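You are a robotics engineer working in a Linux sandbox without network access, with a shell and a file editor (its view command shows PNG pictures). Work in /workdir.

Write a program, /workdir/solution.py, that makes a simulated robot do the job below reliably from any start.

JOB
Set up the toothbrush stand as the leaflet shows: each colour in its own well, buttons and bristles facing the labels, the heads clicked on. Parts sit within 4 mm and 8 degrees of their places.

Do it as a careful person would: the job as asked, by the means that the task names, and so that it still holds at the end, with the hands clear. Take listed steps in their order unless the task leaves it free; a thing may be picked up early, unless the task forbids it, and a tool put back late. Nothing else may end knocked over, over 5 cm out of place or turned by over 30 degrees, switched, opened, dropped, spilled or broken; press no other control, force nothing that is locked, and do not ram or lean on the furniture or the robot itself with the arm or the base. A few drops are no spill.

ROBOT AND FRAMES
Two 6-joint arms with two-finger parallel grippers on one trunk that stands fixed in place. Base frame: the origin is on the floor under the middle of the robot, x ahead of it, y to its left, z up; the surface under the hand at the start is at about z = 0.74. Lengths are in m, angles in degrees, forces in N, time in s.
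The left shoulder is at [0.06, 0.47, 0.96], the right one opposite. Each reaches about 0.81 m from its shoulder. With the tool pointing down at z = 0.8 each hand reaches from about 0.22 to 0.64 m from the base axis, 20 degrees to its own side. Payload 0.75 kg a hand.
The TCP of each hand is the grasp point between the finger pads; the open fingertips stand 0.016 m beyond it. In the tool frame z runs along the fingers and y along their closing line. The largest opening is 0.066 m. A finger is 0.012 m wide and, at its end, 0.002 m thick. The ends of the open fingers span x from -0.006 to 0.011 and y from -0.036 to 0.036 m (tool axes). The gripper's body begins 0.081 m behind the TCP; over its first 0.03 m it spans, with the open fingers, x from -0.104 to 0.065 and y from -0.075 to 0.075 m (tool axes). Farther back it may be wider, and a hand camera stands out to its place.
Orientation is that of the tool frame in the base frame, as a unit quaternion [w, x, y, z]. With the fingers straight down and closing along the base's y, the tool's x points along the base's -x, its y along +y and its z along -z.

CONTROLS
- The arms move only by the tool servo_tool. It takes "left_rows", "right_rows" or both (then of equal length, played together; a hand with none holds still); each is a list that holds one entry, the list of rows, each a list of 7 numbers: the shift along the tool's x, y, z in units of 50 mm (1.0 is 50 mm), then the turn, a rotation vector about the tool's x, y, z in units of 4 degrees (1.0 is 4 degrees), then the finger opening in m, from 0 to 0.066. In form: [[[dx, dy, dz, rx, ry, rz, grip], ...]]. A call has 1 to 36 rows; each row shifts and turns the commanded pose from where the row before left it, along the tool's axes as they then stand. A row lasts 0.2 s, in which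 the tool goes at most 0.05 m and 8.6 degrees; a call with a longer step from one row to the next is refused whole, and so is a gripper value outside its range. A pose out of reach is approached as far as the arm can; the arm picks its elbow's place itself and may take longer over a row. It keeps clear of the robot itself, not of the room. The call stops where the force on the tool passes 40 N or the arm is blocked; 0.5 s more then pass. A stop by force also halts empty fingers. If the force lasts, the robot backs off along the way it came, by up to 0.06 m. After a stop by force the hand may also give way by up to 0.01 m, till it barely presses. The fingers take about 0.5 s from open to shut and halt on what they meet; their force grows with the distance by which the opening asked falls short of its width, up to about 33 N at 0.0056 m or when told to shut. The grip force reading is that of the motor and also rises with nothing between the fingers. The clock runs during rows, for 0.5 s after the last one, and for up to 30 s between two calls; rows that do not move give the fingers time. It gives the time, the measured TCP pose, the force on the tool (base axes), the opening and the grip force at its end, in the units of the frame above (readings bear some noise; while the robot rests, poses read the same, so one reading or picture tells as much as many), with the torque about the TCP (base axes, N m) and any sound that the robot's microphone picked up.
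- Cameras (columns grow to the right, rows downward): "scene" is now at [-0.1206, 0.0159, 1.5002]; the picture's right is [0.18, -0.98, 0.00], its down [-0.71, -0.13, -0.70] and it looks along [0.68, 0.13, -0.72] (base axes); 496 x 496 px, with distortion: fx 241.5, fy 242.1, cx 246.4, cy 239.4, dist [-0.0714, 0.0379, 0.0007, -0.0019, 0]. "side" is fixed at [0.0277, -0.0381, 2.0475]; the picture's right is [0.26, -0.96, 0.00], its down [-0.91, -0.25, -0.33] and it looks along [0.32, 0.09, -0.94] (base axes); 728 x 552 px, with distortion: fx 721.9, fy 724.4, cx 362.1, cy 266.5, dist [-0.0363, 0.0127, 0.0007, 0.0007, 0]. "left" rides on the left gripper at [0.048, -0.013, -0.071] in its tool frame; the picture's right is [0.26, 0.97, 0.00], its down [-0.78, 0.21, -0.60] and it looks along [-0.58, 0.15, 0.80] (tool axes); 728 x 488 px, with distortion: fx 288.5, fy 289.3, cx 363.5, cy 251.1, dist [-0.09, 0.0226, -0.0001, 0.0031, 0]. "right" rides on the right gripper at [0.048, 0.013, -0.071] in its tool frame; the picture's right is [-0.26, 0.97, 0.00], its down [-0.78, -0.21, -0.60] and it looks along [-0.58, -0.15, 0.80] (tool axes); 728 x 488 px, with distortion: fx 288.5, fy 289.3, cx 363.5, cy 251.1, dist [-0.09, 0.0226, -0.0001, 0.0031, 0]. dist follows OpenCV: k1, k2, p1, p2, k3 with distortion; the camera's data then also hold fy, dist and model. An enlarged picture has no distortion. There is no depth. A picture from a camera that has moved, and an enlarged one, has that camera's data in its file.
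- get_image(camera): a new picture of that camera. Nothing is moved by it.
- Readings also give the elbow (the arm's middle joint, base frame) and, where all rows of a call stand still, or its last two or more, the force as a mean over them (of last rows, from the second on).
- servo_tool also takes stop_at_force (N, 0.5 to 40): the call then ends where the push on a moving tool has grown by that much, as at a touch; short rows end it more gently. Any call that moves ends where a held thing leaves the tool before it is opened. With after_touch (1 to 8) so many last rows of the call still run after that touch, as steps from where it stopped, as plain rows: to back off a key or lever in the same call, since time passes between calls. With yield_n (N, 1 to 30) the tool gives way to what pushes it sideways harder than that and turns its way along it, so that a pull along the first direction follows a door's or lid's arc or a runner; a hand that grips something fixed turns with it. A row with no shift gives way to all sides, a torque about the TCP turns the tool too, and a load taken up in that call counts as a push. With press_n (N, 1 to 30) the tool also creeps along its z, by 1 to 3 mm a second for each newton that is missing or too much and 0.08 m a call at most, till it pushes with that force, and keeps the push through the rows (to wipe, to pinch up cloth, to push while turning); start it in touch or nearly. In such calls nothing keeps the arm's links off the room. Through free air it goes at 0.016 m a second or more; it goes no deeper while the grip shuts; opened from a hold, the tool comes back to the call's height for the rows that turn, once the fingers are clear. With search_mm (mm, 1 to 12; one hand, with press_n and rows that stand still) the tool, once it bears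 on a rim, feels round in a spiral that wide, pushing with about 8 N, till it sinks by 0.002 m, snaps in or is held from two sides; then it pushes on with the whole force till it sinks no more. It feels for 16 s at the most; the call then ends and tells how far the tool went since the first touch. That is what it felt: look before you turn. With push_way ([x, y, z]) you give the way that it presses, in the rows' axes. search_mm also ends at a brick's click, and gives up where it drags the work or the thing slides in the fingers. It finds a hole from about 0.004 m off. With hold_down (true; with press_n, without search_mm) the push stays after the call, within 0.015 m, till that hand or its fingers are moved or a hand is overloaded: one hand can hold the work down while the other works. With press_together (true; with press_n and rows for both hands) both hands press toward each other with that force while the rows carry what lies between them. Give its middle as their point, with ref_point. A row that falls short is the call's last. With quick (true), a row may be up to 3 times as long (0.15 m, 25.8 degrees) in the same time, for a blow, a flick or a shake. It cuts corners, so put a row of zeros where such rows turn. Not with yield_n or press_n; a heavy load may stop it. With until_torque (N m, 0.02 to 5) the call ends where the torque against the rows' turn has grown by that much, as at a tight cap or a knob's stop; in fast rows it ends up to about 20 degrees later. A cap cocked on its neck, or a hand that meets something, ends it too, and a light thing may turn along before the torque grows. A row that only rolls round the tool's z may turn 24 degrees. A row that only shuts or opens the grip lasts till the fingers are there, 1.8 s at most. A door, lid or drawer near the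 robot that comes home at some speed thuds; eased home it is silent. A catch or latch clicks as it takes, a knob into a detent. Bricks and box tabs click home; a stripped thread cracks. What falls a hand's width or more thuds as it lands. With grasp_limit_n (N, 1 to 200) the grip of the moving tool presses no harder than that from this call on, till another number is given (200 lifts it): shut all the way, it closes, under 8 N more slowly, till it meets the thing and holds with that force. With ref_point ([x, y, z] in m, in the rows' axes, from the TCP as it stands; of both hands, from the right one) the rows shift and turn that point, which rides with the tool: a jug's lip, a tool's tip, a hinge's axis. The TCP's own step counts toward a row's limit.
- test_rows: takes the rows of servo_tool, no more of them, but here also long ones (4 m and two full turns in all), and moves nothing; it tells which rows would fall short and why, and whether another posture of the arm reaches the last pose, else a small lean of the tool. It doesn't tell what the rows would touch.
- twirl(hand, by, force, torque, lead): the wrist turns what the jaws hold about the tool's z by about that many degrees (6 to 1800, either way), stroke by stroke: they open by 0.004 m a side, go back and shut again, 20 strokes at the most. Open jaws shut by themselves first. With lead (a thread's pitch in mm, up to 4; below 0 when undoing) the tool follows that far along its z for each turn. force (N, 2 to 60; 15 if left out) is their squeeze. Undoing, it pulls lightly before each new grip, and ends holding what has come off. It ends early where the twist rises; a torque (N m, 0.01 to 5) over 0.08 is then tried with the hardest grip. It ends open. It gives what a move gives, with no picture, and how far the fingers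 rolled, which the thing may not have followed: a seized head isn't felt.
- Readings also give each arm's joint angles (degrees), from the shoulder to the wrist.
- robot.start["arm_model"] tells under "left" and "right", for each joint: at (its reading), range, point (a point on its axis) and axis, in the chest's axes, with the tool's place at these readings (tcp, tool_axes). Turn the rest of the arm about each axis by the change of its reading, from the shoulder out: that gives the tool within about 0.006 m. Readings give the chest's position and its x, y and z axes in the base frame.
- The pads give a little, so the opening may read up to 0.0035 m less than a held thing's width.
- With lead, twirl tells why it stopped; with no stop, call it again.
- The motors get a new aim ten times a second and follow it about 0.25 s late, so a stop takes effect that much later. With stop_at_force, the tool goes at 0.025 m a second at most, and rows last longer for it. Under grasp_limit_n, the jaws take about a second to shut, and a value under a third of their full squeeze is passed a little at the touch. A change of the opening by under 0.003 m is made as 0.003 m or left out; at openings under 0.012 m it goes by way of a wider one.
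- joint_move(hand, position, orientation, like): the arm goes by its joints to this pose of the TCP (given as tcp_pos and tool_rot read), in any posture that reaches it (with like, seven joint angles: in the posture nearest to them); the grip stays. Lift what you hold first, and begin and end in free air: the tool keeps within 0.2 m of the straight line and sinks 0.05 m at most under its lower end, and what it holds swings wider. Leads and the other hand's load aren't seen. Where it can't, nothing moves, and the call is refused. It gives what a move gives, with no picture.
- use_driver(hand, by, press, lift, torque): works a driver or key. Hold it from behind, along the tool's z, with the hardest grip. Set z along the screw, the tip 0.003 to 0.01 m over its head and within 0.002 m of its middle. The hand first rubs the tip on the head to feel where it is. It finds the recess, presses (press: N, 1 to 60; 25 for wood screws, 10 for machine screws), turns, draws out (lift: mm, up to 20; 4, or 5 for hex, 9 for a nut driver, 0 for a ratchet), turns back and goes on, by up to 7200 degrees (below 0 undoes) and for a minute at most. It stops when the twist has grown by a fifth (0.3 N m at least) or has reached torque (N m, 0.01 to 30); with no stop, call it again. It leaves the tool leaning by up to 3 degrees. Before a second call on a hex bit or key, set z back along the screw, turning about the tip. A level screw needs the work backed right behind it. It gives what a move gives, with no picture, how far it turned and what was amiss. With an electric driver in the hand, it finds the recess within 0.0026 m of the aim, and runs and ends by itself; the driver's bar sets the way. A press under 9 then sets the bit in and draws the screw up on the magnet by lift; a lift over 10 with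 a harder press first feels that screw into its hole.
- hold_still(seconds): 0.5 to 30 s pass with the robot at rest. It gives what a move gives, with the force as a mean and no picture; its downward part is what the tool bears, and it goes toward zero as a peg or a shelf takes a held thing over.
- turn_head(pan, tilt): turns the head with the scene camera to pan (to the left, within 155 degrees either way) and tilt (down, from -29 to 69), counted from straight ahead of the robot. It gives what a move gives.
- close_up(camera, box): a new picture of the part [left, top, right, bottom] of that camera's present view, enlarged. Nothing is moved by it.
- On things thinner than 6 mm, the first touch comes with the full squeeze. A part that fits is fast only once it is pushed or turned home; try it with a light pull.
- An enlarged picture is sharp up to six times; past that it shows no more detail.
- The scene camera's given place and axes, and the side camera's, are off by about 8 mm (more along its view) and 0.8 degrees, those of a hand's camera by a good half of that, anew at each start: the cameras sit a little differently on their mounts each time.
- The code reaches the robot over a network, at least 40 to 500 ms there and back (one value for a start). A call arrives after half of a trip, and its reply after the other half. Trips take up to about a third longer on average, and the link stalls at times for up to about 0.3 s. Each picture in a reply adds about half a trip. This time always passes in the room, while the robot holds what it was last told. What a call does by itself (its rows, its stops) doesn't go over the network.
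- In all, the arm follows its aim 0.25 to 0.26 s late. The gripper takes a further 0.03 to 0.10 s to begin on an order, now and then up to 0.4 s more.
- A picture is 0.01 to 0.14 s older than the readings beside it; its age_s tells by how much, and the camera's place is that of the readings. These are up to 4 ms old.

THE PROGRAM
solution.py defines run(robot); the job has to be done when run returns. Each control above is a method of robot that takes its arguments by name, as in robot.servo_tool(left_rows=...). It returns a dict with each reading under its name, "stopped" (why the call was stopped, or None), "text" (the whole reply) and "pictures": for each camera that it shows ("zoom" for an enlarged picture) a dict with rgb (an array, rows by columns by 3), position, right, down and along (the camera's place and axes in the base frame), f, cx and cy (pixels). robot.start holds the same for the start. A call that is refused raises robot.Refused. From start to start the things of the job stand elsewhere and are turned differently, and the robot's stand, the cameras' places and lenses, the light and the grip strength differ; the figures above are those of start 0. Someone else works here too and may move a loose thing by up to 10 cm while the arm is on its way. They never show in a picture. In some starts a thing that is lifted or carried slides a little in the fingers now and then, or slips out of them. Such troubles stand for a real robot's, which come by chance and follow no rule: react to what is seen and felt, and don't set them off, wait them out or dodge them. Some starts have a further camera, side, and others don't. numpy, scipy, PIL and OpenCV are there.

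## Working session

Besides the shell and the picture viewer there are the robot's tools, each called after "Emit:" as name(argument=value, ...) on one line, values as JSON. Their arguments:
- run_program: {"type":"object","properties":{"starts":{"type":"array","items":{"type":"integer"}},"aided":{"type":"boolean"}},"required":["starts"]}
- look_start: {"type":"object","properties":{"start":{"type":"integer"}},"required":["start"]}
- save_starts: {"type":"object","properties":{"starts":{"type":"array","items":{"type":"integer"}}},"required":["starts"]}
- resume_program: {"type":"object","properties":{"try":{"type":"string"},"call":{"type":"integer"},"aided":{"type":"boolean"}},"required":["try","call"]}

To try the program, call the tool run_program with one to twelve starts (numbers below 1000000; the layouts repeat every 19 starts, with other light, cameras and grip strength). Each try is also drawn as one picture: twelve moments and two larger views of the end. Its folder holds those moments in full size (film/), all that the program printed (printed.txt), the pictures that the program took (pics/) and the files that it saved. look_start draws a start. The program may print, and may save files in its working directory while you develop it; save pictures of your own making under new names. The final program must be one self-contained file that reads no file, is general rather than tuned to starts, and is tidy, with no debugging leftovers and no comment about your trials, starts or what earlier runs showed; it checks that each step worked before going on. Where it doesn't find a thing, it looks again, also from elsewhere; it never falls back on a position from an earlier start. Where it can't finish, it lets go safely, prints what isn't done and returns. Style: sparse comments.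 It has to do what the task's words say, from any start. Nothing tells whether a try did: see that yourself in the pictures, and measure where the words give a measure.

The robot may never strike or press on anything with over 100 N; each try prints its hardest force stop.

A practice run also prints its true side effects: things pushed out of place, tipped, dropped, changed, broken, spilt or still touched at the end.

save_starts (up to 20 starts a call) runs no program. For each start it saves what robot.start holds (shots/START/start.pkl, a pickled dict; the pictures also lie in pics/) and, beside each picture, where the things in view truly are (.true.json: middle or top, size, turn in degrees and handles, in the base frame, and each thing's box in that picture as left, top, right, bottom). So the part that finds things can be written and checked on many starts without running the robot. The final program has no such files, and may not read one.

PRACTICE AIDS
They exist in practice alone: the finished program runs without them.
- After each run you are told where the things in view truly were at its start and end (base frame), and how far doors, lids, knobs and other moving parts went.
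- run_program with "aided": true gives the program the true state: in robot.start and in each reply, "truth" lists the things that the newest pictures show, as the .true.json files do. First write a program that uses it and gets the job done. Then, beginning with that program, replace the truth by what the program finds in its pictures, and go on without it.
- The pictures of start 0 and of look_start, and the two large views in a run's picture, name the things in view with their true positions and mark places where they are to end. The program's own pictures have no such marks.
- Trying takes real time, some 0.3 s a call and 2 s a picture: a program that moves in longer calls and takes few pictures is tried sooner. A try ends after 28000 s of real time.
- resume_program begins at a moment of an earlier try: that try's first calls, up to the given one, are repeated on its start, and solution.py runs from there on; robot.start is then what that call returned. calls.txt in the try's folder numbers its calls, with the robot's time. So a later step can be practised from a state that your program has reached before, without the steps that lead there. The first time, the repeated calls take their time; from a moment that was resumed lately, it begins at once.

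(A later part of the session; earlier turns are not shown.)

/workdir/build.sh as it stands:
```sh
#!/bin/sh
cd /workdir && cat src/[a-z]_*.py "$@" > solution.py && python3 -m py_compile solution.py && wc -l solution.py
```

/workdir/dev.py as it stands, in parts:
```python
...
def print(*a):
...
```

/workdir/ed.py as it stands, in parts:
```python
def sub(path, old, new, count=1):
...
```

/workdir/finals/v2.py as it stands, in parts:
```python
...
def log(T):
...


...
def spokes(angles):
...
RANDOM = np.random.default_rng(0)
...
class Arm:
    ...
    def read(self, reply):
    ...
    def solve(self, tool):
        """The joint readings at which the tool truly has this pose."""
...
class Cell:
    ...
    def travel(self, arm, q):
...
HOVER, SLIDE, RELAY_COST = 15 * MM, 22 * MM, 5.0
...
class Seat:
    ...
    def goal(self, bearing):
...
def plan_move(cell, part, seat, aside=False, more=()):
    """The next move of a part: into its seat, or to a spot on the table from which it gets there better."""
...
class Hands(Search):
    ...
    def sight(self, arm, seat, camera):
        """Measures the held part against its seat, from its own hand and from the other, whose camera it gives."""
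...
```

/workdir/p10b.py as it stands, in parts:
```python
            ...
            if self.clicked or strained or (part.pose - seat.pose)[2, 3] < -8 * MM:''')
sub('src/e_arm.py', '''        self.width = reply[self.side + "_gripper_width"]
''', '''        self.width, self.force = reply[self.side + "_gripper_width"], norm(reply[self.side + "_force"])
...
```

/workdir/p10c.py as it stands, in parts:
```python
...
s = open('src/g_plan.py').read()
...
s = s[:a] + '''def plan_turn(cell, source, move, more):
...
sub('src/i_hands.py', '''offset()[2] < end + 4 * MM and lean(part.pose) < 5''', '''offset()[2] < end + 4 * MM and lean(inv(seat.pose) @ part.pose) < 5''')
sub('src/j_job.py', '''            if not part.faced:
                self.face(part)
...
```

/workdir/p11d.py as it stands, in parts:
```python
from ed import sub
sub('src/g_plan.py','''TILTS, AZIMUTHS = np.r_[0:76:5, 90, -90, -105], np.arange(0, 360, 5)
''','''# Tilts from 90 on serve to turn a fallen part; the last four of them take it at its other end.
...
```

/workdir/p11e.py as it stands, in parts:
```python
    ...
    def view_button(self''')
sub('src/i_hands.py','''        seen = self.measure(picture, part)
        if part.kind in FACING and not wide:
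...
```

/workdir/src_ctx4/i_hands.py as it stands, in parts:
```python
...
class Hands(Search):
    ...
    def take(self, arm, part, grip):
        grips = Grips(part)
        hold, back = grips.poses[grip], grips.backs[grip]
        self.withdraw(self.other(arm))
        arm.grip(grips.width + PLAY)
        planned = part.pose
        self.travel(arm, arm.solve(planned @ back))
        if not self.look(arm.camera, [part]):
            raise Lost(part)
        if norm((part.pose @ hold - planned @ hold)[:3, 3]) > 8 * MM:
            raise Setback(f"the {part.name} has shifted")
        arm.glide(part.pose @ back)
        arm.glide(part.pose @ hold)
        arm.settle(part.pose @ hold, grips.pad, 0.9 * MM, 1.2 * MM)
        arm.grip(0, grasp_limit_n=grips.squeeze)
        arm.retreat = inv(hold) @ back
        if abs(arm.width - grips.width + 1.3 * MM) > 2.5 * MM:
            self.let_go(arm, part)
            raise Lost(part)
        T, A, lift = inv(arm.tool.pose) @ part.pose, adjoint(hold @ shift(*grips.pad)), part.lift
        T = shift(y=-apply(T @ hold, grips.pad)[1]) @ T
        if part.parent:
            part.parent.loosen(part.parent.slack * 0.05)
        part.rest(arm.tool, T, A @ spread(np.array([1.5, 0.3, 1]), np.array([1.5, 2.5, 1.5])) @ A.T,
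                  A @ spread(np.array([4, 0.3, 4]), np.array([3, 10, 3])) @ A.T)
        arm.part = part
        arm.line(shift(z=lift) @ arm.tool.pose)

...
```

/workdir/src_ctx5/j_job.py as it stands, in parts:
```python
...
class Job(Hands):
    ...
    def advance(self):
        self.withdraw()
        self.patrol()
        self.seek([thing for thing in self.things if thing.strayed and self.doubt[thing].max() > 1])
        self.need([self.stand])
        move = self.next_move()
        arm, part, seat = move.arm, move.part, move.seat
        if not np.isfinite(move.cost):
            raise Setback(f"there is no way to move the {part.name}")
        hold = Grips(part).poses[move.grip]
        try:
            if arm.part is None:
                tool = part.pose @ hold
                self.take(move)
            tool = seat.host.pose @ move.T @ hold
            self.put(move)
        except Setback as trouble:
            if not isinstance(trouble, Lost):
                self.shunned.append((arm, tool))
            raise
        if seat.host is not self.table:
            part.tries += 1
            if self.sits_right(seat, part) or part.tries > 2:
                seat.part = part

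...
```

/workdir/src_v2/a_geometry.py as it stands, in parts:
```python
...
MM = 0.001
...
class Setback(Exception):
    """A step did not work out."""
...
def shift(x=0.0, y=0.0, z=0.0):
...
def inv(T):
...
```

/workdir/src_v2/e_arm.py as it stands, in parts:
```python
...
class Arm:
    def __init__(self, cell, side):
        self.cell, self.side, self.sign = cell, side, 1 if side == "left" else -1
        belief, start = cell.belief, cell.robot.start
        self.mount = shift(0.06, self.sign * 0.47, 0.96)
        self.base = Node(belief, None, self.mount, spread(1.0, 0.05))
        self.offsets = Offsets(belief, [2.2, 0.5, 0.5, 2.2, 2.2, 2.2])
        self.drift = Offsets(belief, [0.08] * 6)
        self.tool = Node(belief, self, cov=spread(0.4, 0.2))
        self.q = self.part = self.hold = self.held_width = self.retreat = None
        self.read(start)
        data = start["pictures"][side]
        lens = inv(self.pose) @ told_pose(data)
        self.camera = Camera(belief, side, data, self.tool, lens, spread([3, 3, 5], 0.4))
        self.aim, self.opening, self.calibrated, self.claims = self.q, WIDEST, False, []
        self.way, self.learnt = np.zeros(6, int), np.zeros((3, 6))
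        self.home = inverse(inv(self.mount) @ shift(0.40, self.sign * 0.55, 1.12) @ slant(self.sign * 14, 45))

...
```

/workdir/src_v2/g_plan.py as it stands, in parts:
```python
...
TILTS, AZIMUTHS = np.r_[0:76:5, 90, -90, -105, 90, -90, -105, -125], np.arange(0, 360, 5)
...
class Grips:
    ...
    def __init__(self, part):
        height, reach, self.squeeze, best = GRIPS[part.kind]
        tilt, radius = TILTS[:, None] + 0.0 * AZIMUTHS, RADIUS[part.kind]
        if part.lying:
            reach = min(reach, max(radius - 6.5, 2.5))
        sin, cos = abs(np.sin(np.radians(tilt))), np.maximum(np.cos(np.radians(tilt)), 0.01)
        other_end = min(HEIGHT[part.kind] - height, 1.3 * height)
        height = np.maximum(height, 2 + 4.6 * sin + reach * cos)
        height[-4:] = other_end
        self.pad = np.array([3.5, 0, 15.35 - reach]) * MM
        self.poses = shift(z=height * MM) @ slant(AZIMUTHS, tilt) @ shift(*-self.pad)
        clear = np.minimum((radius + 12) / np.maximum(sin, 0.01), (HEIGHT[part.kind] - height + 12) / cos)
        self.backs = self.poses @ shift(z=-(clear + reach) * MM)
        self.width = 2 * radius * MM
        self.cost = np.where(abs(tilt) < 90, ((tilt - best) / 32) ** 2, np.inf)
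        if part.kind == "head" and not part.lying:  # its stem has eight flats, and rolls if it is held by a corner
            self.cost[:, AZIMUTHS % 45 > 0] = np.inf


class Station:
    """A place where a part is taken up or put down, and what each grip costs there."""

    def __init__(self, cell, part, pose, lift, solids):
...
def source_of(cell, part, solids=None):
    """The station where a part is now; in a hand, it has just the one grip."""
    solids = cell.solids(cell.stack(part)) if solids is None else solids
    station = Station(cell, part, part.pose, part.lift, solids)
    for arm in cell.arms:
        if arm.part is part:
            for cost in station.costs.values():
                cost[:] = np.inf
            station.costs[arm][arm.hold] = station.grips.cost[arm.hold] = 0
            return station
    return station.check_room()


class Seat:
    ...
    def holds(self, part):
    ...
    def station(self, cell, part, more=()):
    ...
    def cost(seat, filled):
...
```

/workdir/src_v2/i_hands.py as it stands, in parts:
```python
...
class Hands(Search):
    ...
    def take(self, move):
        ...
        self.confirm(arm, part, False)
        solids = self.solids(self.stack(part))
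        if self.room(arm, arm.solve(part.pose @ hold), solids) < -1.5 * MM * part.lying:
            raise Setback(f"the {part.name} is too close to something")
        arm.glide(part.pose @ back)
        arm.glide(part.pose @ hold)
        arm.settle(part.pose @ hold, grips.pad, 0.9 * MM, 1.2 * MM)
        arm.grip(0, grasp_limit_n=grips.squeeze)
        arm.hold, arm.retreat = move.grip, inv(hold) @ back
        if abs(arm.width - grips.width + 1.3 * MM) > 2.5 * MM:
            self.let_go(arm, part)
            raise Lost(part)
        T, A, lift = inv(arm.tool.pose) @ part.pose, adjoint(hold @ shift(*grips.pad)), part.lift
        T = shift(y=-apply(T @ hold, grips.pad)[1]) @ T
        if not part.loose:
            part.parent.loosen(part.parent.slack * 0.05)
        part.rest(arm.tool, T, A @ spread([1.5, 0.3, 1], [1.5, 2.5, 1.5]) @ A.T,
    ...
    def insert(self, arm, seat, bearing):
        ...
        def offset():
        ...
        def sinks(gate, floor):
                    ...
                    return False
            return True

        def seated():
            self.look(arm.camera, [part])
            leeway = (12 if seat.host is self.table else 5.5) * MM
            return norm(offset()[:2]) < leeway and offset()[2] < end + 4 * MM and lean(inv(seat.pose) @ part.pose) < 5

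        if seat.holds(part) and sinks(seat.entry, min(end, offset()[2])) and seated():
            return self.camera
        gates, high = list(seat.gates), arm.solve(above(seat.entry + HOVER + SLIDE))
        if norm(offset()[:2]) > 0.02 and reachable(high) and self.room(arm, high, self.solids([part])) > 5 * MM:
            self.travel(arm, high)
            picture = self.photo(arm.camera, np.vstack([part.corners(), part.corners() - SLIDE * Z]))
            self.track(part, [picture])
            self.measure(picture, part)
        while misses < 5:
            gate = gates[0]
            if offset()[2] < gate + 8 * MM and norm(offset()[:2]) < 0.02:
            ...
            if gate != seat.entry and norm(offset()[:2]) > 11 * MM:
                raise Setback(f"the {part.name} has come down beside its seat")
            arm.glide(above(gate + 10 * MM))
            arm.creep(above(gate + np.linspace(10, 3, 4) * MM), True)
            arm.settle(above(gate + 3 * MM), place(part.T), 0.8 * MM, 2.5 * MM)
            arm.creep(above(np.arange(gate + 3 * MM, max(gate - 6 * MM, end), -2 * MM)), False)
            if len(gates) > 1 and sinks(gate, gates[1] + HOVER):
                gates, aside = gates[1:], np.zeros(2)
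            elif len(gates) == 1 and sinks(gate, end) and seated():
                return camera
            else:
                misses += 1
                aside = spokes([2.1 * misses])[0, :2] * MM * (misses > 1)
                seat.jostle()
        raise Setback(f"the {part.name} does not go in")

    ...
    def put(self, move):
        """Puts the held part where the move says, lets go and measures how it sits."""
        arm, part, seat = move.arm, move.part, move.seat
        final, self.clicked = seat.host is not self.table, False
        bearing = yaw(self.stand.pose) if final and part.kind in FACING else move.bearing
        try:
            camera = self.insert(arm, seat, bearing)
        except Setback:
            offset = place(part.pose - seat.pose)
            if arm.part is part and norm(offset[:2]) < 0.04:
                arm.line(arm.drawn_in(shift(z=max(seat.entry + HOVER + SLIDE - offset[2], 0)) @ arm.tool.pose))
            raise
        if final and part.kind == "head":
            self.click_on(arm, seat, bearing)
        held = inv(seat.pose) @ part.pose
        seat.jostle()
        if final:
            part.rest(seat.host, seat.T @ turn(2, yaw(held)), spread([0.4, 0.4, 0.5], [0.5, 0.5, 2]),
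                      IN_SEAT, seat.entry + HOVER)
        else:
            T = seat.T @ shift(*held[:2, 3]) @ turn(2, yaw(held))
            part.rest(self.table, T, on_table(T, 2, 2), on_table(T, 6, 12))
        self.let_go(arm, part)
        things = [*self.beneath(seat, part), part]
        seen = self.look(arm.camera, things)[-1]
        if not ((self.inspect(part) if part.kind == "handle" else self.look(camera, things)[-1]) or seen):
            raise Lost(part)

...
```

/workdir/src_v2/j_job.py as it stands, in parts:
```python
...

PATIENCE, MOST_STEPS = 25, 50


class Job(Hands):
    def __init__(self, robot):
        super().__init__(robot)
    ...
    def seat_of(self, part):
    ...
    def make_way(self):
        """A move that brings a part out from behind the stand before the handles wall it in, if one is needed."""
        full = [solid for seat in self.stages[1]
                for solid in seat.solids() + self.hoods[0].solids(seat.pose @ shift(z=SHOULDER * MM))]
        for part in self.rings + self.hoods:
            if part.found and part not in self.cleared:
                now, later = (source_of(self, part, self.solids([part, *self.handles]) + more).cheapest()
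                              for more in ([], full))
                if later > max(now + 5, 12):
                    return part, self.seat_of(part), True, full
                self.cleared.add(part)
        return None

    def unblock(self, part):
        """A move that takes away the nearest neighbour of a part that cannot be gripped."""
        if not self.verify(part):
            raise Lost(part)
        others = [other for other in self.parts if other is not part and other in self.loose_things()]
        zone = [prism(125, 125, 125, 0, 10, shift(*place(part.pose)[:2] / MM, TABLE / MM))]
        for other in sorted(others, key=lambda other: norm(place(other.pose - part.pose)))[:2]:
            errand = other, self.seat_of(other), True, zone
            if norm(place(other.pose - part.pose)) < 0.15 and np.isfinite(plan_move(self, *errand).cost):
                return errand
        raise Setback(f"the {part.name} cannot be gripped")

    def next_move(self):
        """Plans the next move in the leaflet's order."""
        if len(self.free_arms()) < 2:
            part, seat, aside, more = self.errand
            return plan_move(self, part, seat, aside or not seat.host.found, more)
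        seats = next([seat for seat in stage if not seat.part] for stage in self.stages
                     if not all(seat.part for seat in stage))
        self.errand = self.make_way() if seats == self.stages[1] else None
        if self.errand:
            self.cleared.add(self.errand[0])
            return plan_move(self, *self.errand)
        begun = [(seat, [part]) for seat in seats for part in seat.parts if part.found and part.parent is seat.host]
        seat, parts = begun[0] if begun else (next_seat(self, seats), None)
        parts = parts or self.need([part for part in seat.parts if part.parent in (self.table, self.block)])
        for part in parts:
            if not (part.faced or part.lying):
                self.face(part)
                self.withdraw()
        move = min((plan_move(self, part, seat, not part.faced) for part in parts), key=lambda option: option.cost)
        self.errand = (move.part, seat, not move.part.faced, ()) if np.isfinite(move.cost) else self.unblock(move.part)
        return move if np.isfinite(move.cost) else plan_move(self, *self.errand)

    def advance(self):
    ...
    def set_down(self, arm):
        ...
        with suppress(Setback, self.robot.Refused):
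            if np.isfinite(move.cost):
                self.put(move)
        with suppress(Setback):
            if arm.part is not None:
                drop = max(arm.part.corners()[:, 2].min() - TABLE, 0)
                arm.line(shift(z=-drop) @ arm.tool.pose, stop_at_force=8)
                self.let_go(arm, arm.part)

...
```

View /workdir/m.png

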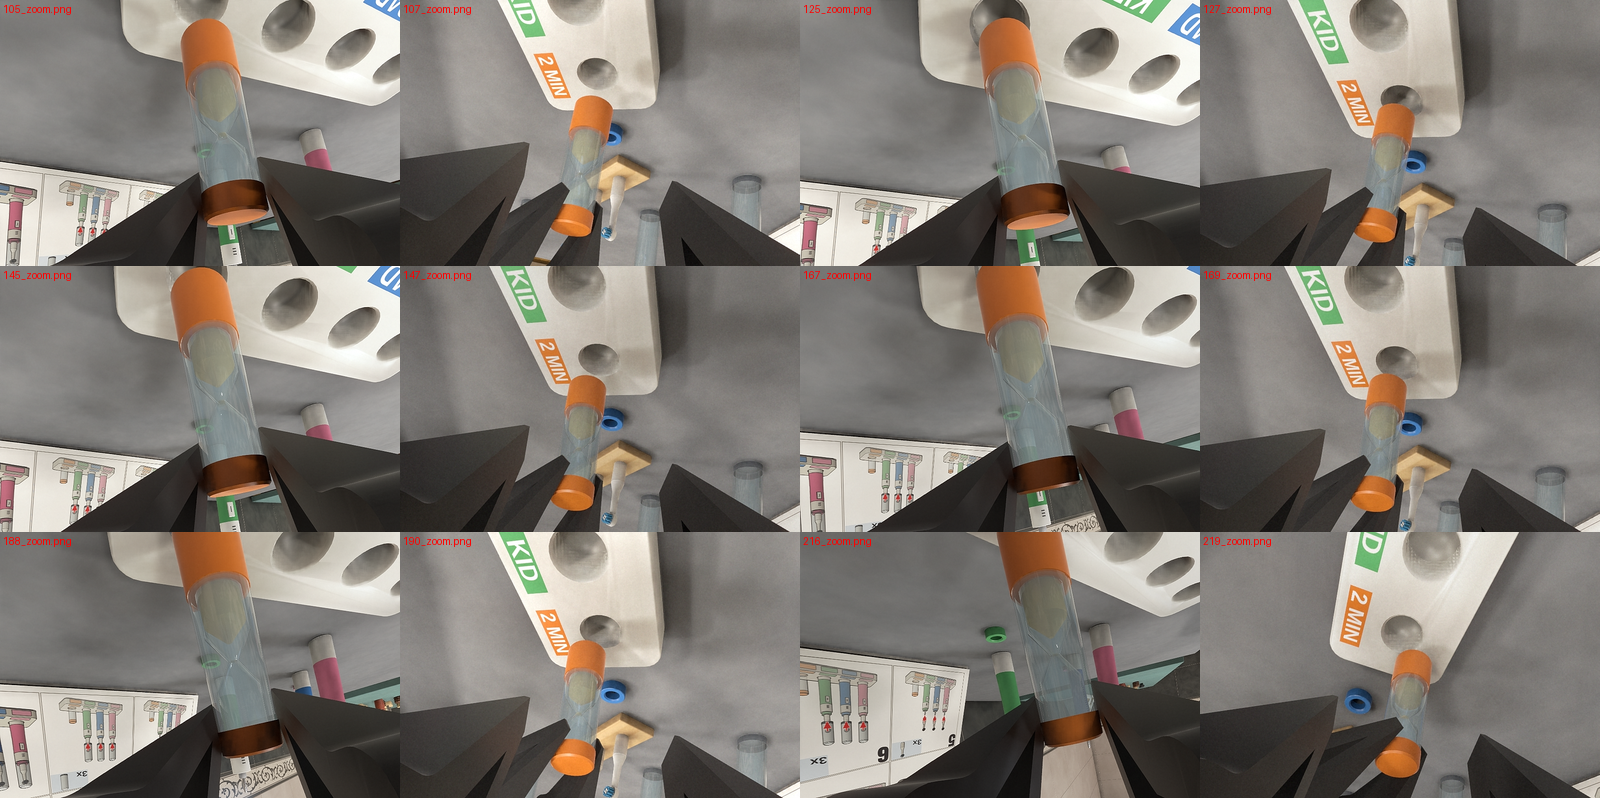

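```bash
cd /workdir && python3 - <<'E'
import glob,re,collections
import numpy as np
rows=collections.defaultdict(list)
for f in sorted(glob.glob('/workdir/runs/0[23][0-9]_*/log.txt')):
    if int(f.split('/')[-2][:3])<29: continue
    t=open(f).read()
    for blk in t.split('TAKE ')[1:]:
        head=blk.split('\n')[0]
        if 'RELAY' in head or 'LYING' in head: continue
        kind=[k for k in ('timer','handle','ring','head','hood') if k in head.split('tilt')[0]][0]
        body=blk.split('  PUT')[0]
        parts=body.split('       settle [')[1:]
        for i,p in enumerate(parts):
            L=p.split('\n')
            vec=lambda s: np.array(s[s.index('[')+1:s.index(']')].split(),float)
            settle=vec('['+L[0])
            seq=[]
            for l in L[1:]:
                if l.strip().startswith(('creep','line')): seq.append(vec(l))
                else: break
            if not seq: continue
            looked=len(L)>len(seq)+1
            zs=[s[2] for s in seq]
            last=i==len(parts)-1
            rows[kind].append((last,settle,seq,f.split('/')[-2],head[:30]))
for kind,gate in (('timer',16),('handle',20)):
    c=collections.Counter()
    for last,settle,seq,run,head in rows[kind]:
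        zmin=min(s[2] for s in seq); n=len(seq)
        cls='ok' if last else 'inside' if zmin<gate-4 else 'rim-pushed' if n>2 else 'rim-gave-up'
        c[cls]+=1
        if cls=='inside' or cls=='rim-pushed': print(kind,cls,run,head,' '.join(str(s[:3]) for s in seq))
    print(kind,c)
    ok=[r for r in rows[kind] if r[0]]
    print(' ok after creep z:',np.percentile([r[2][0][2] for r in ok],[10,25,50,75,90]), 'stuck at first line:',sum(len(r[2])>1 and r[2][1][2]>gate-4 for r in ok),len(ok))
E
```

```text
timer rim-pushed 029_start73 timer left tilt 35 cost 0.6 ca [-1.5  0.3 14.6] [ 0.2 -5.1 14.4] [ 0.9 -9.2 14.1] [ 0.8 -8.3 29.4]
timer inside 035_start203 timer left tilt 25 cost 0.0 ca [-0.4 -0.8 14.7] [-4.4  0.7 14.6] [-3.1  0.9  3.6]
timer inside 035_start203 timer left tilt 25 cost 0.0 ca [-0.7  1.1 14.1] [-5.8  2.3 13.9] [-4.4  1.4  2.4]
timer rim-pushed 035_start203 timer left tilt 25 cost 0.0 ca [-1.6  0.3 14.1] [-6.   1.5 14.1] [-8.1  2.2 13.8] [-4.1  2.7 26.9]
timer inside 035_start214 timer left tilt 25 cost 0.0 ca [-0.4  1.3 14.6] [ 0.3  3.3 10.8] [-0.8  3.2  6.9]
timer inside 035_start214 timer left tilt 25 cost 0.0 ca [ 0.9  0.9 14.5] [-1.2  4.  10.7] [-2.1  4.5  6.8]
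timer Counter({'ok': 40, 'rim-gave-up': 9, 'inside': 4, 'rim-pushed': 2})
 ok after creep z: [10.69  11.3   12.65  14.225 14.6  ] stuck at first line: 6 40
handle rim-pushed 029_start69 green handle left tilt 15 cost [-1.6  0.  19.4] [-7.4  1.3 18.9] [-9.4  2.2 18.7] [-9.9  1.6 34.8]
handle rim-pushed 031_start97 green handle left tilt 45 cost [-0.2 -0.3 18.1] [-4.4 -2.1 17.4] [-6.8 -2.  16.9] [-6.2  0.4 32.5]
handle Counter({'ok': 123, 'rim-gave-up': 39, 'rim-pushed': 2})
 ok after creep z: [15.02 15.6  17.3  18.1  18.48] stuck at first line: 7 123
```

```bash
cd /workdir && cp -r src src_ctx12 && grep -n "\.hold\b" src/*.py *.py | grep -v "^solution" | cut -c1-150; cat > p12a.py <<'E'
from ed import sub
sub('src/g_plan.py', '''            station.costs[arm][arm.hold] = station.grips.cost[arm.hold] = 0
''', '''            hold = station.grips.nearest(inv(part.T))
            station.costs[arm][hold] = station.grips.cost[hold] = 0
''')
sub('src/g_plan.py', '''            self.cost[:, AZIMUTHS % 45 > 0] = np.inf
''', '''            self.cost[:, AZIMUTHS % 45 > 0] = np.inf

    def nearest(self, tool):
        misfit = (((self.poses - tool) / [1, 1, 1, 0.05]) ** 2).sum((-1, -2))
        return np.unravel_index(misfit.argmin(), misfit.shape)
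''')
sub('src/e_arm.py', 'self.q = self.part = self.hold = self.held_width', 'self.q = self.part = self.held_width')
sub('src/i_hands.py', 'arm.hold, arm.retreat = move.grip, inv(hold) @ back', 'arm.retreat = inv(hold) @ back')
sub('src/i_hands.py', '''        if seat.holds(part) and sinks(seat.entry, min(end, offset()[2])) and seated():
            return self.camera
''', '''        def goes_home():
            return seat.holds(part) and sinks(seat.entry, min(end, offset()[2])) and seated()

        if goes_home():
            return self.camera
''')
sub('src/i_hands.py', 'elif len(gates) == 1 and sinks(gate, end) and seated():', 'elif len(gates) == 1 and sinks(gate, end) and (seated() or goes_home()):')
sub('src/i_hands.py', 'raise Setback(f"the {part.name} does not go in")', 'raise Stuck(f"the {part.name} does not go in")')
sub('src/j_job.py', '''        except Setback:
            self.shunned.append((arm, tool))
            raise
''', '''        except Setback as trouble:
            self.shunned.append((arm, tool))
            if isinstance(trouble, Stuck):
                self.errand = part, self.errand[1], True, self.errand[3]
            raise
''')
E
python3 p12a.py; grep -n -A22 "^class Setback" src/a_geometry.py; cat drop.py; cat dry.py | head -60
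```

```text
src/e_arm.py:22:        self.q = self.part = self.hold = self.held_width = self.retreat = None
src/g_plan.py:78:            station.costs[arm][arm.hold] = station.grips.cost[arm.hold] = 0
src/i_hands.py:44:        arm.hold, arm.retreat = move.grip, inv(hold) @ back
p10c.py:27:sub('src/g_plan.py', '''            station.costs[arm][arm.hold] = 0
p10c.py:28:''', '''            station.costs[arm][arm.hold] = station.grips.cost[arm.hold] = 0
p8a.py:10:        self.q = self.part = self.hold = self.retreat = None
p8a.py:12:''','''        self.q = self.part = self.hold = self.retreat = None
p8b.py:73:sub('src/e_arm.py','''        self.q = self.part = self.hold = self.retreat = None
p8b.py:74:''','''        self.q = self.part = self.hold = self.held_width = self.retreat = None
tc3.py:4:print(part.name, part.pose.round(3), lean(part.pose), arm.hold, TILTS[arm.hold[0]], arm.q.round())
21:class Setback(Exception):
22-    """A step did not work out."""
23-
24-
25-class Missing(Setback):
26-    """A search came to nothing."""
27-
28-
29-class Lost(Setback):
30-    """A thing is not where it was thought to be."""
31-
32-    def __init__(self, thing):
33-        super().__init__(f"the {thing.name} is not where it was")
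34-        self.thing = thing
35-
36-
37-# ---------------------------------------------------------------- geometry
38-
39-def norm(v):
40-    return np.linalg.norm(v, axis=-1)
41-
42-
43-def unit(v):

# ---- development only: lets parts go on purpose, to practise the recovery
STANDS = np.array([[0.361, 0.069], [0.424, 0.095], [0.5, 0.169], [0.436, 0.224], [0.514, 0.073], [0.467, 0.193], [0.518, 0.147], [0.583, 0.146], [0.533, 0.031], [0.54, 0.181], [0.345, 0.227], [0.385, 0.136], [0.43, 0.112], [0.532, 0.112], [0.413, 0.12], [0.413, 0.211], [0.489, -0.099], [0.468, 0.236], [0.379, 0.085]])
DROPS = {11: [('handle', 'way'), ('hood', 'high')], 13: [('handle', 'high'), ('head', 'way')], 18: [('handle', 'way'), ('timer', 'high')],
         2: [('handle', 'high'), ('hood', 'way')], 12: [('handle', 'high'), ('ring', 'high')], 14: [('handle', 'way'), ('head', 'high')],
         3: [('handle', 'high'), ('hood', 'high')], 5: [('handle', 'way'), ('head', 'way')]}
PLAN = None
def due(cell, part, phase):
    global PLAN
    if PLAN is None:
        c = [t for t in cell.robot.truth if t['name'] == 'toothbrush stand'][0]['centre'][:2]
        PLAN = list(DROPS.get(int(norm(STANDS - c).argmin()), [])) if 'RESUME' not in globals() else []
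    if (part.kind, phase) in PLAN:
        PLAN.remove((part.kind, phase)); print('  DROP', part.name, phase, 'call', cell.robot.n); return True
def release(arm):
    w = min(arm.width + .008, .066); rows = [[0.] * 6 + [float(w)]] * 5 + [[0.] * 7] * 2
    arm.drive('servo_tool', **{arm.side + '_rows': [rows]})
_take2 = Hands.take
def drop_take(self, move):
    _take2(self, move); arm = move.arm
    if due(self, move.part, 'lift'): release(arm)
    if due(self, move.part, 'high'): arm.line(shift(z=.06) @ arm.tool.pose); release(arm)
    if due(self, move.part, 'way'):
        goal = move.seat.goal(move.bearing) @ shift(z=move.seat.entry + .04) @ inv(move.part.T); way = self.route(arm, arm.solve(goal))
        arm.follow(way[:max(1, len(way) // 2)], .03); release(arm)
Hands.take = drop_take
_sight2 = Hands.sight
def drop_sight(self, arm, seat, camera):
    if seat.host is not self.table and due(self, arm.part, 'seat'): release(arm)
    return _sight2(self, arm, seat, camera)
Hands.sight = drop_sight
exec(open('off.py').read())
import traceback
N=dict(calls=0,pics=0); OUT=[]; GAP=[]
def send(self,aims,rest=1,**o):
    N['calls']+=1
    if len(aims):
        c=self.cell; qs=np.array(aims)
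        if not getattr(c,'close',0): GAP.append(c.room(self,qs,c.solids([self.part])).min())
        self.q=self.aim=aims[-1]
    if self.opening>0: self.width=self.opening
    elif 'grasp_limit_n' in o: self.width=2*RADIUS[self.cell.errand[0].kind]*MM-.001
    return True
Arm.send=send; Arm.jump=lambda s,aim:send(s,[aim]); Arm.lead=lambda s,q:0*q; Arm.learn=lambda s,q:None
def push(s,*a): s.q=s.solve(shift(z=-.014*(not s.cell.clicked))@s.tool.pose); s.cell.clicked=True; return True
Arm.push=push
_line=Arm.line
def line_(s,*a,**k):
    s.cell.close=1; r=_line(s,*a,**k); s.cell.close=0; return r
Arm.line=line_
_creep=Arm.creep
def creep_(s,*a,**k):
    s.cell.close=1; _creep(s,*a,**k); s.cell.close=0
Arm.creep=creep_
def photo(s,cam,pts):
    N['pics']+=1; b=cam.box(pts); k=cam.size[0]/(b[2]-b[0]); p=object.__new__(Picture); p.camera=cam; p.f=cam.lens[0,0]*k; p.centre=(cam.lens[:2,2]-b[:2])*k; p.size=cam.size.astype(int); return p
Cell.photo=photo
def measure(s,p,t):
    n=len(s.viewer(p,t)(inv(p.camera.pose)@t.pose))
    if n<14 and t is (s.errand or [0])[0]: OUT.append(f'({p.camera.name} blind)')
    return True if n>=14 else None
Cell.measure=measure
Hands.track=lambda *a:None
Search.front=lambda s,p,t:(0,15,0); Search.calibrate=Search.comb=lambda *a:None; Search.patrol=lambda s,t:s.withdraw()
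_put=Hands.put
def put(s,m):
    _put(s,m); OUT.append(f"{m.part.kind[:4]} {m.arm.side[0]} t{TILTS[m.grip[0]]} c{m.cost:.0f}"+(f' via{m.seat.T[:2,3]}' if m.seat.host is s.table else ''))
Hands.put=put
_peer=Cell.peer
def peer(s,*a,**k):
    c=_peer(s,*a,**k)
    if c is s.camera: OUT.append('(no vantage)')
    return c
Cell.peer=peer
_route=Cell.route
def route(s,arm,goal):
    try: return _route(s,arm,goal)
    except Setback:
        import inspect
        print('NOWAY',len(OUT),[f.function for f in inspect.stack()[1:5]],arm.side,arm.part and arm.part.name,arm.q.round(),goal.round(),'room',s.room(arm,np.array([arm.q,goal]),s.solids([arm.part]))*1e3,place(arm.tool_at(np.array([arm.q,goal])))); raise
Cell.route=route
for s in map(int,sys.argv[1:]):
    c=offline(s,Job); t0=time.time(); N.update(calls=0,pics=0); OUT.clear(); GAP.clear(); c.labels=np.eye(3)
    if not c.leaflet.known: c.leaflet.rest(c.table,shift(.78,.1,.74)@turn(2,-90),0,0)
    for h in c.heads: h.rest(c.block,inv(c.block.pose)@h.pose,0,IN_SEAT)
    for h in c.handles: h.faced=False
    for k,t in enumerate(c.rings):
        if not t.known: t.rest(c.table,shift(.3+.04*k,.6,.74),0,IN_SEAT)
    try: c.work(); c.finish()
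    except Exception: print(traceback.format_exc()[-1200:])
    print(s,'|'.join(OUT),N,'gap',round(min(GAP)*1e3,1),'cpu',round(time.time()-t0),flush=True)
```

```bash
cd /workdir && cat > p12b.py <<'E'
from ed import sub
sub('src/a_geometry.py', '''class Lost(Setback):''', '''class Stuck(Setback):
    """A held part will not go into its seat."""


class Lost(Setback):''')
sub('src/j_job.py', '''PATIENCE, MOST_STEPS = 25, 50
''', '''PATIENCE, MOST_STEPS = 25, 50

# A part and its seat, whether it first has to go aside onto the table, and further solids to keep clear of.
Errand = namedtuple("Errand", "part seat aside more", defaults=[()])
''')
sub('src/j_job.py', 'return part, self.seat_of(part), True, full', 'return Errand(part, self.seat_of(part), True, full)')
sub('src/j_job.py', 'errand = other, self.seat_of(other), True, zone', 'errand = Errand(other, self.seat_of(other), True, zone)')
sub('src/j_job.py', 'self.cleared.add(self.errand[0])', 'self.cleared.add(self.errand.part)')
sub('src/j_job.py', '''        self.errand = (move.part, seat, not move.part.faced, ()) if np.isfinite(move.cost) else self.unblock(move.part)
        return move if np.isfinite(move.cost) else plan_move(self, *self.errand)
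''', '''        if np.isfinite(move.cost):
            self.errand = Errand(move.part, seat, not move.part.faced)
            return move
        self.errand = self.unblock(move.part)
        return plan_move(self, *self.errand)
''')
sub('src/j_job.py', 'self.errand = part, self.errand[1], True, self.errand[3]', 'self.errand = self.errand._replace(aside=True)')
E
python3 p12b.py && cat > stuck.py <<'E'

# ---- development only: makes first insertions miss, to practise the regrip
TODO = ['timer', 'handle', 'ring', 'head', 'hood']
_insert3 = Hands.insert
def stuck_insert(self, arm, seat, bearing):
    kind = arm.part.kind
    if seat.host is self.table or kind not in TODO: return _insert3(self, arm, seat, bearing)
    TODO.remove(kind); print('  SABOTAGE', arm.part.name, 'call', self.robot.n)
    if kind in ('timer', 'handle'):
        T = seat.T; seat.T = T @ shift(*spokes([RANDOM.uniform(0, 7)])[0] * 3.5 * MM)
        try: return _insert3(self, arm, seat, bearing)
        finally: seat.T = T
    self.travel(arm, arm.solve(shift(z=seat.entry + HOVER) @ seat.goal(bearing) @ inv(arm.part.T)))
    self.sight(arm, seat, None)
    raise Stuck(f"the {arm.part.name} does not go in")
Hands.insert = stuck_insert
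E
./build.sh && cat off.py | head -30; (timeout 500 python3 dry.py 10 7)
```

```text
2183 solution.py
# offline cell from a saved start with true poses
import pickle,json,glob,time,sys
OFFLINE=True
exec(''.join(open(f).read() for f in sorted(glob.glob('/workdir/src/[a-z]_*.py'))))
_d=open('/workdir/dev.py').read(); exec(_d[_d.index('TRUE_NAME ='):_d.index('def run(robot)')])
np.set_printoptions(precision=2,suppress=True,linewidth=200)
class R:
    class Refused(Exception): pass
def truth_of(s):
    T={}
    for f in glob.glob(f'/workdir/shots/{s}/pics/*.true.json'):
        for t in json.load(open(f))['things']: T[(t['name'],tuple(t['centre']))]=t
    return list(T.values())
def offline(s,cls=None):
    r=R(); r.start=pickle.load(open(f'/workdir/shots/{s}/start.pkl','rb')); r.truth=truth_of(s); c=(cls or Cell)(r); seed(c,r.truth)
    for a in c.arms: a.q=a.home
    return c
Done.
10 time r t40 c1|hand l t20 c0|hand l t15 c0|hand l t20 c0|ring l t15 c0|ring l t15 c0|ring l t15 c0|head l t30 c0|head l t30 c0|head l t50 c2|hood l t35 c0|hood l t30 c0|hood l t45 c1 {'calls': 479, 'pics': 122} gap 10.8 cpu 38
not in truth leaflet
Done.
7 time l t30 c0|hand l t25 c0|hand l t20 c0|hand l t15 c0|ring l t15 c0|ring l t20 c0|ring l t30 c1|head l t40 c3|head r t35 c6 via[0.32 0.14]|head l t30 c0|head r t35 c6 via[0.36 0.14]|head l t40 c0|hood l t45 c1|hood l t35 c0|hood l t35 c0 {'calls': 525, 'pics': 135} gap 10.8 cpu 35
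```

```bash
cd /workdir && ./build.sh dev.py stuck.py
```

```text
2359 solution.py
```

Emit:
run_program(starts=[124,301,302,306], aided=true)

```text
start 124: the program ran to its end; ended at 2033 s after 1164 calls; force stops 0; side effects: none; picture: runs/038_start124/film.png
truly, at the start (base frame, m): toothbrush stand middle [0.345, 0.227, 0.753], turned -62.0 degrees; pink brush handle middle [0.4, 0.383, 0.831], turned -59.0 degrees; pink ring middle [0.5, 0.556, 0.744], turned 86.0 degrees; brush hood middle [0.362, -0.146, 0.785], turned 178.0 degrees; blue brush handle middle [0.467, 0.481, 0.831], turned -102.0 degrees; blue ring middle [0.416, 0.072, 0.744], turned -66.0 degrees; brush hood middle [0.57, 0.055, 0.785], turned -51.0 degrees; green brush handle middle [0.547, 0.363, 0.831], turned -61.0 degrees; green ring middle [0.506, 0.293, 0.744], turned 3.0 degrees; brush hood middle [0.519, -0.078, 0.785], turned -126.0 degrees; sand timer middle [0.629, -0.147, 0.781], turned -62.0 degrees; brush head middle [0.446, 0.008, 0.786], turned -109.0 degrees; brush head middle [0.432, -0.034, 0.786], turned -109.0 degrees; brush head middle [0.418, -0.077, 0.786], turned -109.0 degrees; peg block middle [0.433, -0.035, 0.75], turned -109.0 degrees; toothbrush stand leaflet middle [0.739, 0.174, 0.873], turned -82.0 degrees
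truly, at the end (base frame, m): toothbrush stand middle [0.345, 0.227, 0.753], turned -62.0 degrees; pink brush handle middle [0.312, 0.298, 0.837], turned -62.0 degrees; pink ring middle [0.312, 0.298, 0.9], turned -42.0 degrees; brush hood middle [0.334, 0.252, 0.941], turned 177.0 degrees; blue brush handle middle [0.336, 0.252, 0.837], turned -58.0 degrees; blue ring middle [0.335, 0.252, 0.9], turned 87.0 degrees; brush hood middle [0.313, 0.298, 0.941], turned -147.0 degrees; green brush handle middle [0.36, 0.206, 0.837], turned -62.0 degrees; green ring middle [0.36, 0.207, 0.9], turned -14.0 degrees; brush hood middle [0.36, 0.207, 0.941], turned 3.0 degrees; sand timer middle [0.385, 0.16, 0.791], turned -9.0 degrees; brush head middle [0.335, 0.252, 0.941], turned -63.0 degrees; brush head middle [0.311, 0.298, 0.941], turned -61.0 degrees; brush head middle [0.359, 0.206, 0.941], turned -62.0 degrees
  SABOTAGE timer call 78
checkpoint failed 'Errand' object has no attribute '__dict__'
  SABOTAGE green handle call 186
checkpoint failed 'Errand' object has no attribute '__dict__'
checkpoint failed 'Errand' object has no attribute '__dict__'
checkpoint failed 'Errand' object has no attribute '__dict__'
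  SABOTAGE pink ring call 425
Setback: the pink ring does not go in
checkpoint failed 'Errand' object has no attribute '__dict__'
checkpoint failed 'Errand' object has no attribute '__dict__'
checkpoint failed 'Errand' object has no attribute '__dict__'
checkpoint failed 'Errand' object has no attribute '__dict__'
checkpoint failed 'Errand' object has no attribute '__dict__'
  SABOTAGE head call 670
Setback: the head does not go in
checkpoint failed 'Errand' object has no attribute '__dict__'
checkpoint failed 'Errand' object has no attribute '__dict__'
checkpoint failed 'Errand' object has no attribute '__dict__'
checkpoint failed 'Errand' object has no attribute '__dict__'
checkpoint failed 'Errand' object has no attribute '__dict__'
  SABOTAGE hood call 897
Setback: the hood does not go in
checkpoint failed 'Errand' object has no attribute '__dict__'
checkpoint failed 'Errand' object has no attribute '__dict__'
checkpoint failed 'Errand' object has no attribute '__dict__'
checkpoint failed 'Errand' object has no attribute '__dict__'
Done.
real 1553 cpu 216 calls 1164 pics 211 sim 2032

start 301: the program ran to its end; ended at 2363 s after 1448 calls; force stops 0; side effects: none; picture: runs/038_start301/film.png
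truly, at the start (base frame, m): toothbrush stand middle [0.489, -0.099, 0.753], turned 122.0 degrees; pink brush handle middle [0.553, 0.226, 0.831], turned -105.0 degrees; pink ring middle [0.421, 0.373, 0.744], turned 133.0 degrees; brush hood middle [0.465, 0.14, 0.785], turned -87.0 degrees; blue brush handle middle [0.511, 0.341, 0.831], turned -133.0 degrees; blue ring middle [0.363, 0.336, 0.744], turned 97.0 degrees; brush hood middle [0.527, 0.13, 0.785], turned 87.0 degrees; green brush handle middle [0.382, 0.19, 0.831], turned -48.0 degrees; green ring middle [0.347, 0.49, 0.744], turned 172.0 degrees; brush hood middle [0.33, -0.18, 0.785], turned 18.0 degrees; sand timer middle [0.451, 0.199, 0.781], turned -47.0 degrees; brush head middle [0.262, -0.016, 0.786], turned -82.0 degrees; brush head middle [0.269, -0.06, 0.786], turned -82.0 degrees; brush head middle [0.275, -0.105, 0.786], turned -82.0 degrees; peg block middle [0.27, -0.06, 0.75], turned -82.0 degrees; toothbrush stand leaflet middle [0.707, 0.084, 0.873], turned -91.0 degrees
truly, at the end (base frame, m): toothbrush stand middle [0.489, -0.099, 0.753], turned 122.0 degrees; pink brush handle middle [0.527, -0.167, 0.837], turned 118.0 degrees; pink ring middle [0.528, -0.167, 0.9], turned -162.0 degrees; brush hood middle [0.5, -0.122, 0.941], turned -40.0 degrees; blue brush handle middle [0.499, -0.123, 0.837], turned 123.0 degrees; blue ring middle [0.5, -0.123, 0.9], turned -150.0 degrees; brush hood middle [0.528, -0.168, 0.941], turned -54.0 degrees; green brush handle middle [0.472, -0.079, 0.837], turned 120.0 degrees; green ring middle [0.472, -0.079, 0.9], turned 170.0 degrees; brush hood middle [0.472, -0.079, 0.941], turned 88.0 degrees; sand timer middle [0.444, -0.035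, 0.791], turned 137.0 degrees; brush head middle [0.528, -0.167, 0.941], turned 123.0 degrees; brush head middle [0.5, -0.123, 0.941], turned 122.0 degrees; brush head middle [0.472, -0.078, 0.941], turned 122.0 degrees
  SABOTAGE timer call 75
Setback: the timer does not go in
checkpoint failed 'Errand' object has no attribute '__dict__'
checkpoint failed 'Errand' object has no attribute '__dict__'
checkpoint failed 'Errand' object has no attribute '__dict__'
checkpoint failed 'Errand' object has no attribute '__dict__'
  SABOTAGE pink handle call 319
checkpoint failed 'Errand' object has no attribute '__dict__'
checkpoint failed 'Errand' object has no attribute '__dict__'
checkpoint failed 'Errand' object has no attribute '__dict__'
checkpoint failed 'Errand' object has no attribute '__dict__'
checkpoint failed 'Errand' object has no attribute '__dict__'
  SABOTAGE green ring call 635
Setback: the green ring does not go in
checkpoint failed 'Errand' object has no attribute '__dict__'
checkpoint failed 'Errand' object has no attribute '__dict__'
checkpoint failed 'Errand' object has no attribute '__dict__'
checkpoint failed 'Errand' object has no attribute '__dict__'
checkpoint failed 'Errand' object has no attribute '__dict__'
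checkpoint failed 'Errand' object has no attribute '__dict__'
  SABOTAGE head call 924
Setback: the head does not go in
checkpoint failed 'Errand' object has no attribute '__dict__'
checkpoint failed 'Errand' object has no attribute '__dict__'
checkpoint failed 'Errand' object has no attribute '__dict__'
checkpoint failed 'Errand' object has no attribute '__dict__'
checkpoint failed 'Errand' object has no attribute '__dict__'
  SABOTAGE hood call 1154
Setback: the hood does not go in
checkpoint failed 'Errand' object has no attribute '__dict__'
checkpoint failed 'Errand' object has no attribute '__dict__'
checkpoint failed 'Errand' object has no attribute '__dict__'
checkpoint failed 'Errand' object has no attribute '__dict__'
checkpoint failed 'Errand' object has no attribute '__dict__'
Done.
real 1751 cpu 237 calls 1448 pics 264 sim 2362

start 302: the program ran to its end; ended at 2287 s after 1359 calls; force stops 0; side effects: none; picture: runs/038_start302/film.png
truly, at the start (base frame, m): toothbrush stand middle [0.468, 0.236, 0.753], turned 21.0 degrees; pink brush handle middle [0.537, 0.461, 0.831], turned -41.0 degrees; pink ring middle [0.414, 0.479, 0.744], turned -15.0 degrees; brush hood middle [0.561, -0.02, 0.785], turned -12.0 degrees; blue brush handle middle [0.469, 0.497, 0.831], turned -121.0 degrees; blue ring middle [0.344, 0.511, 0.744], turned 51.0 degrees; brush hood middle [0.323, 0.008, 0.785], turned -3.0 degrees; green brush handle middle [0.398, 0.422, 0.831], turned -95.0 degrees; green ring middle [0.306, 0.124, 0.744], turned -56.0 degrees; brush hood middle [0.272, -0.051, 0.785], turned -44.0 degrees; sand timer middle [0.401, -0.071, 0.781], turned 16.0 degrees; brush head middle [0.458, 0.074, 0.786], turned -85.0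 degrees; brush head middle [0.462, 0.029, 0.786], turned -85.0 degrees; brush head middle [0.466, -0.016, 0.786], turned -85.0 degrees; peg block middle [0.463, 0.029, 0.75], turned -85.0 degrees; toothbrush stand leaflet middle [0.735, 0.208, 0.873], turned -80.0 degrees
truly, at the end (base frame, m): toothbrush stand middle [0.468, 0.236, 0.753], turned 21.0 degrees; pink brush handle middle [0.393, 0.213, 0.837], turned 20.0 degrees; pink ring middle [0.393, 0.213, 0.9], turned -142.0 degrees; brush hood middle [0.491, 0.25, 0.941], turned -91.0 degrees; blue brush handle middle [0.442, 0.231, 0.837], turned 22.0 degrees; blue ring middle [0.443, 0.231, 0.9], turned 57.0 degrees; brush hood middle [0.392, 0.213, 0.941], turned 128.0 degrees; green brush handle middle [0.491, 0.249, 0.837], turned 22.0 degrees; green ring middle [0.49, 0.25, 0.9], turned -34.0 degrees; brush hood middle [0.443, 0.232, 0.941], turned 27.0 degrees; sand timer middle [0.54, 0.268, 0.791], turned -43.0 degrees; brush head middle [0.394, 0.212, 0.941], turned 18.0 degrees; brush head middle [0.443, 0.23, 0.941], turned 20.0 degrees; brush head middle [0.491, 0.248, 0.941], turned 21.0 degrees
  LOSE blue handle call 51 pic 18
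  SABOTAGE timer call 86
Setback: the timer does not go in
checkpoint failed 'Errand' object has no attribute '__dict__'
checkpoint failed 'Errand' object has no attribute '__dict__'
checkpoint failed 'Errand' object has no attribute '__dict__'
  SABOTAGE pink handle call 274
Setback: the pink handle does not go in
checkpoint failed 'Errand' object has no attribute '__dict__'
checkpoint failed 'Errand' object has no attribute '__dict__'
checkpoint failed 'Errand' object has no attribute '__dict__'
checkpoint failed 'Errand' object has no attribute '__dict__'
checkpoint failed 'Errand' object has no attribute '__dict__'
  SABOTAGE pink ring call 637
Setback: the pink ring does not go in
checkpoint failed 'Errand' object has no attribute '__dict__'
checkpoint failed 'Errand' object has no attribute '__dict__'
checkpoint failed 'Errand' object has no attribute '__dict__'
checkpoint failed 'Errand' object has no attribute '__dict__'
checkpoint failed 'Errand' object has no attribute '__dict__'
  SABOTAGE head call 879
Setback: the head does not go in
checkpoint failed 'Errand' object has no attribute '__dict__'
checkpoint failed 'Errand' object has no attribute '__dict__'
checkpoint failed 'Errand' object has no attribute '__dict__'
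checkpoint failed 'Errand' object has no attribute '__dict__'
checkpoint failed 'Errand' object has no attribute '__dict__'
  SABOTAGE hood call 1104
Setback: the hood does not go in
checkpoint failed 'Errand' object has no attribute '__dict__'
checkpoint failed 'Errand' object has no attribute '__dict__'
checkpoint failed 'Errand' object has no attribute '__dict__'
checkpoint failed 'Errand' object has no attribute '__dict__'
Done.
real 1739 cpu 225 calls 1359 pics 252 sim 2287

start 306: the program ran to its end; ended at 2395 s after 1330 calls; force stops 0; side effects: none; picture: runs/038_start306/film.png
truly, at the start (base frame, m): toothbrush stand middle [0.5, 0.169, 0.753], turned 112.0 degrees; pink brush handle middle [0.635, 0.349, 0.831], turned -82.0 degrees; pink ring middle [0.588, 0.364, 0.744], turned -148.0 degrees; brush hood middle [0.301, 0.164, 0.785], turned 172.0 degrees; blue brush handle middle [0.479, 0.342, 0.831], turned -73.0 degrees; blue ring middle [0.357, 0.115, 0.744], turned 2.0 degrees; brush hood middle [0.301, 0.087, 0.785], turned -68.0 degrees; green brush handle middle [0.637, 0.234, 0.831], turned -74.0 degrees; green ring middle [0.267, 0.291, 0.744], turned 121.0 degrees; brush hood middle [0.583, -0.2, 0.785], turned 164.0 degrees; sand timer middle [0.497, -0.232, 0.781], turned 128.0 degrees; brush head middle [0.502, -0.008, 0.786], turned -93.0 degrees; brush head middle [0.5, -0.053, 0.786], turned -93.0 degrees; brush head middle [0.497, -0.098, 0.786], turned -93.0 degrees; peg block middle [0.501, -0.053, 0.75], turned -93.0 degrees
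truly, at the end (base frame, m): toothbrush stand middle [0.5, 0.169, 0.753], turned 112.0 degrees; pink brush handle middle [0.525, 0.095, 0.837], turned 108.0 degrees; pink ring middle [0.525, 0.095, 0.9], turned 131.0 degrees; brush hood middle [0.505, 0.143, 0.941], turned 4.0 degrees; blue brush handle middle [0.506, 0.143, 0.837], turned 115.0 degrees; blue ring middle [0.505, 0.143, 0.9], turned 95.0 degrees; brush hood middle [0.525, 0.096, 0.941], turned -119.0 degrees; green brush handle middle [0.486, 0.191, 0.837], turned 112.0 degrees; green ring middle [0.487, 0.191, 0.9], turned 12.0 degrees; brush hood middle [0.487, 0.192, 0.941], turned 87.0 degrees; sand timer middle [0.467, 0.24, 0.791], turned -34.0 degrees; brush head middle [0.488, 0.192, 0.941], turned 112.0 degrees; brush head middle [0.507, 0.144, 0.941], turned 115.0 degrees; brush head middle [0.526, 0.095, 0.941], turned 113.0 degrees
  LOSE hood call 43 pic 15
checkpoint failed 'Errand' object has no attribute '__dict__'
  SABOTAGE timer call 119
checkpoint failed 'Errand' object has no attribute '__dict__'
  SABOTAGE pink handle call 197
checkpoint failed 'Errand' object has no attribute '__dict__'
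checkpoint failed 'Errand' object has no attribute '__dict__'
checkpoint failed 'Errand' object has no attribute '__dict__'
  SABOTAGE pink ring call 433
Setback: the pink ring does not go in
checkpoint failed 'Errand' object has no attribute '__dict__'
checkpoint failed 'Errand' object has no attribute '__dict__'
checkpoint failed 'Errand' object has no attribute '__dict__'
checkpoint failed 'Errand' object has no attribute '__dict__'
checkpoint failed 'Errand' object has no attribute '__dict__'
checkpoint failed 'Errand' object has no attribute '__dict__'
  SABOTAGE head call 729
Setback: the head does not go in
checkpoint failed 'Errand' object has no attribute '__dict__'
checkpoint failed 'Errand' object has no attribute '__dict__'
checkpoint failed 'Errand' object has no attribute '__dict__'
checkpoint failed 'Errand' object has no attribute '__dict__'
checkpoint failed 'Errand' object has no attribute '__dict__'
checkpoint failed 'Errand' object has no attribute '__dict__'
checkpoint failed 'Errand' object has no attribute '__dict__'
  SABOTAGE hood call 1043
Setback: the hood does not go in
checkpoint failed 'Errand' object has no attribute '__dict__'
checkpoint failed 'Errand' object has no attribute '__dict__'
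checkpoint failed 'Errand' object has no attribute '__dict__'
checkpoint failed 'Errand' object has no attribute '__dict__'
checkpoint failed 'Errand' object has no attribute '__dict__'
Done.
real 1767 cpu 231 calls 1330 pics 240 sim 2395
```

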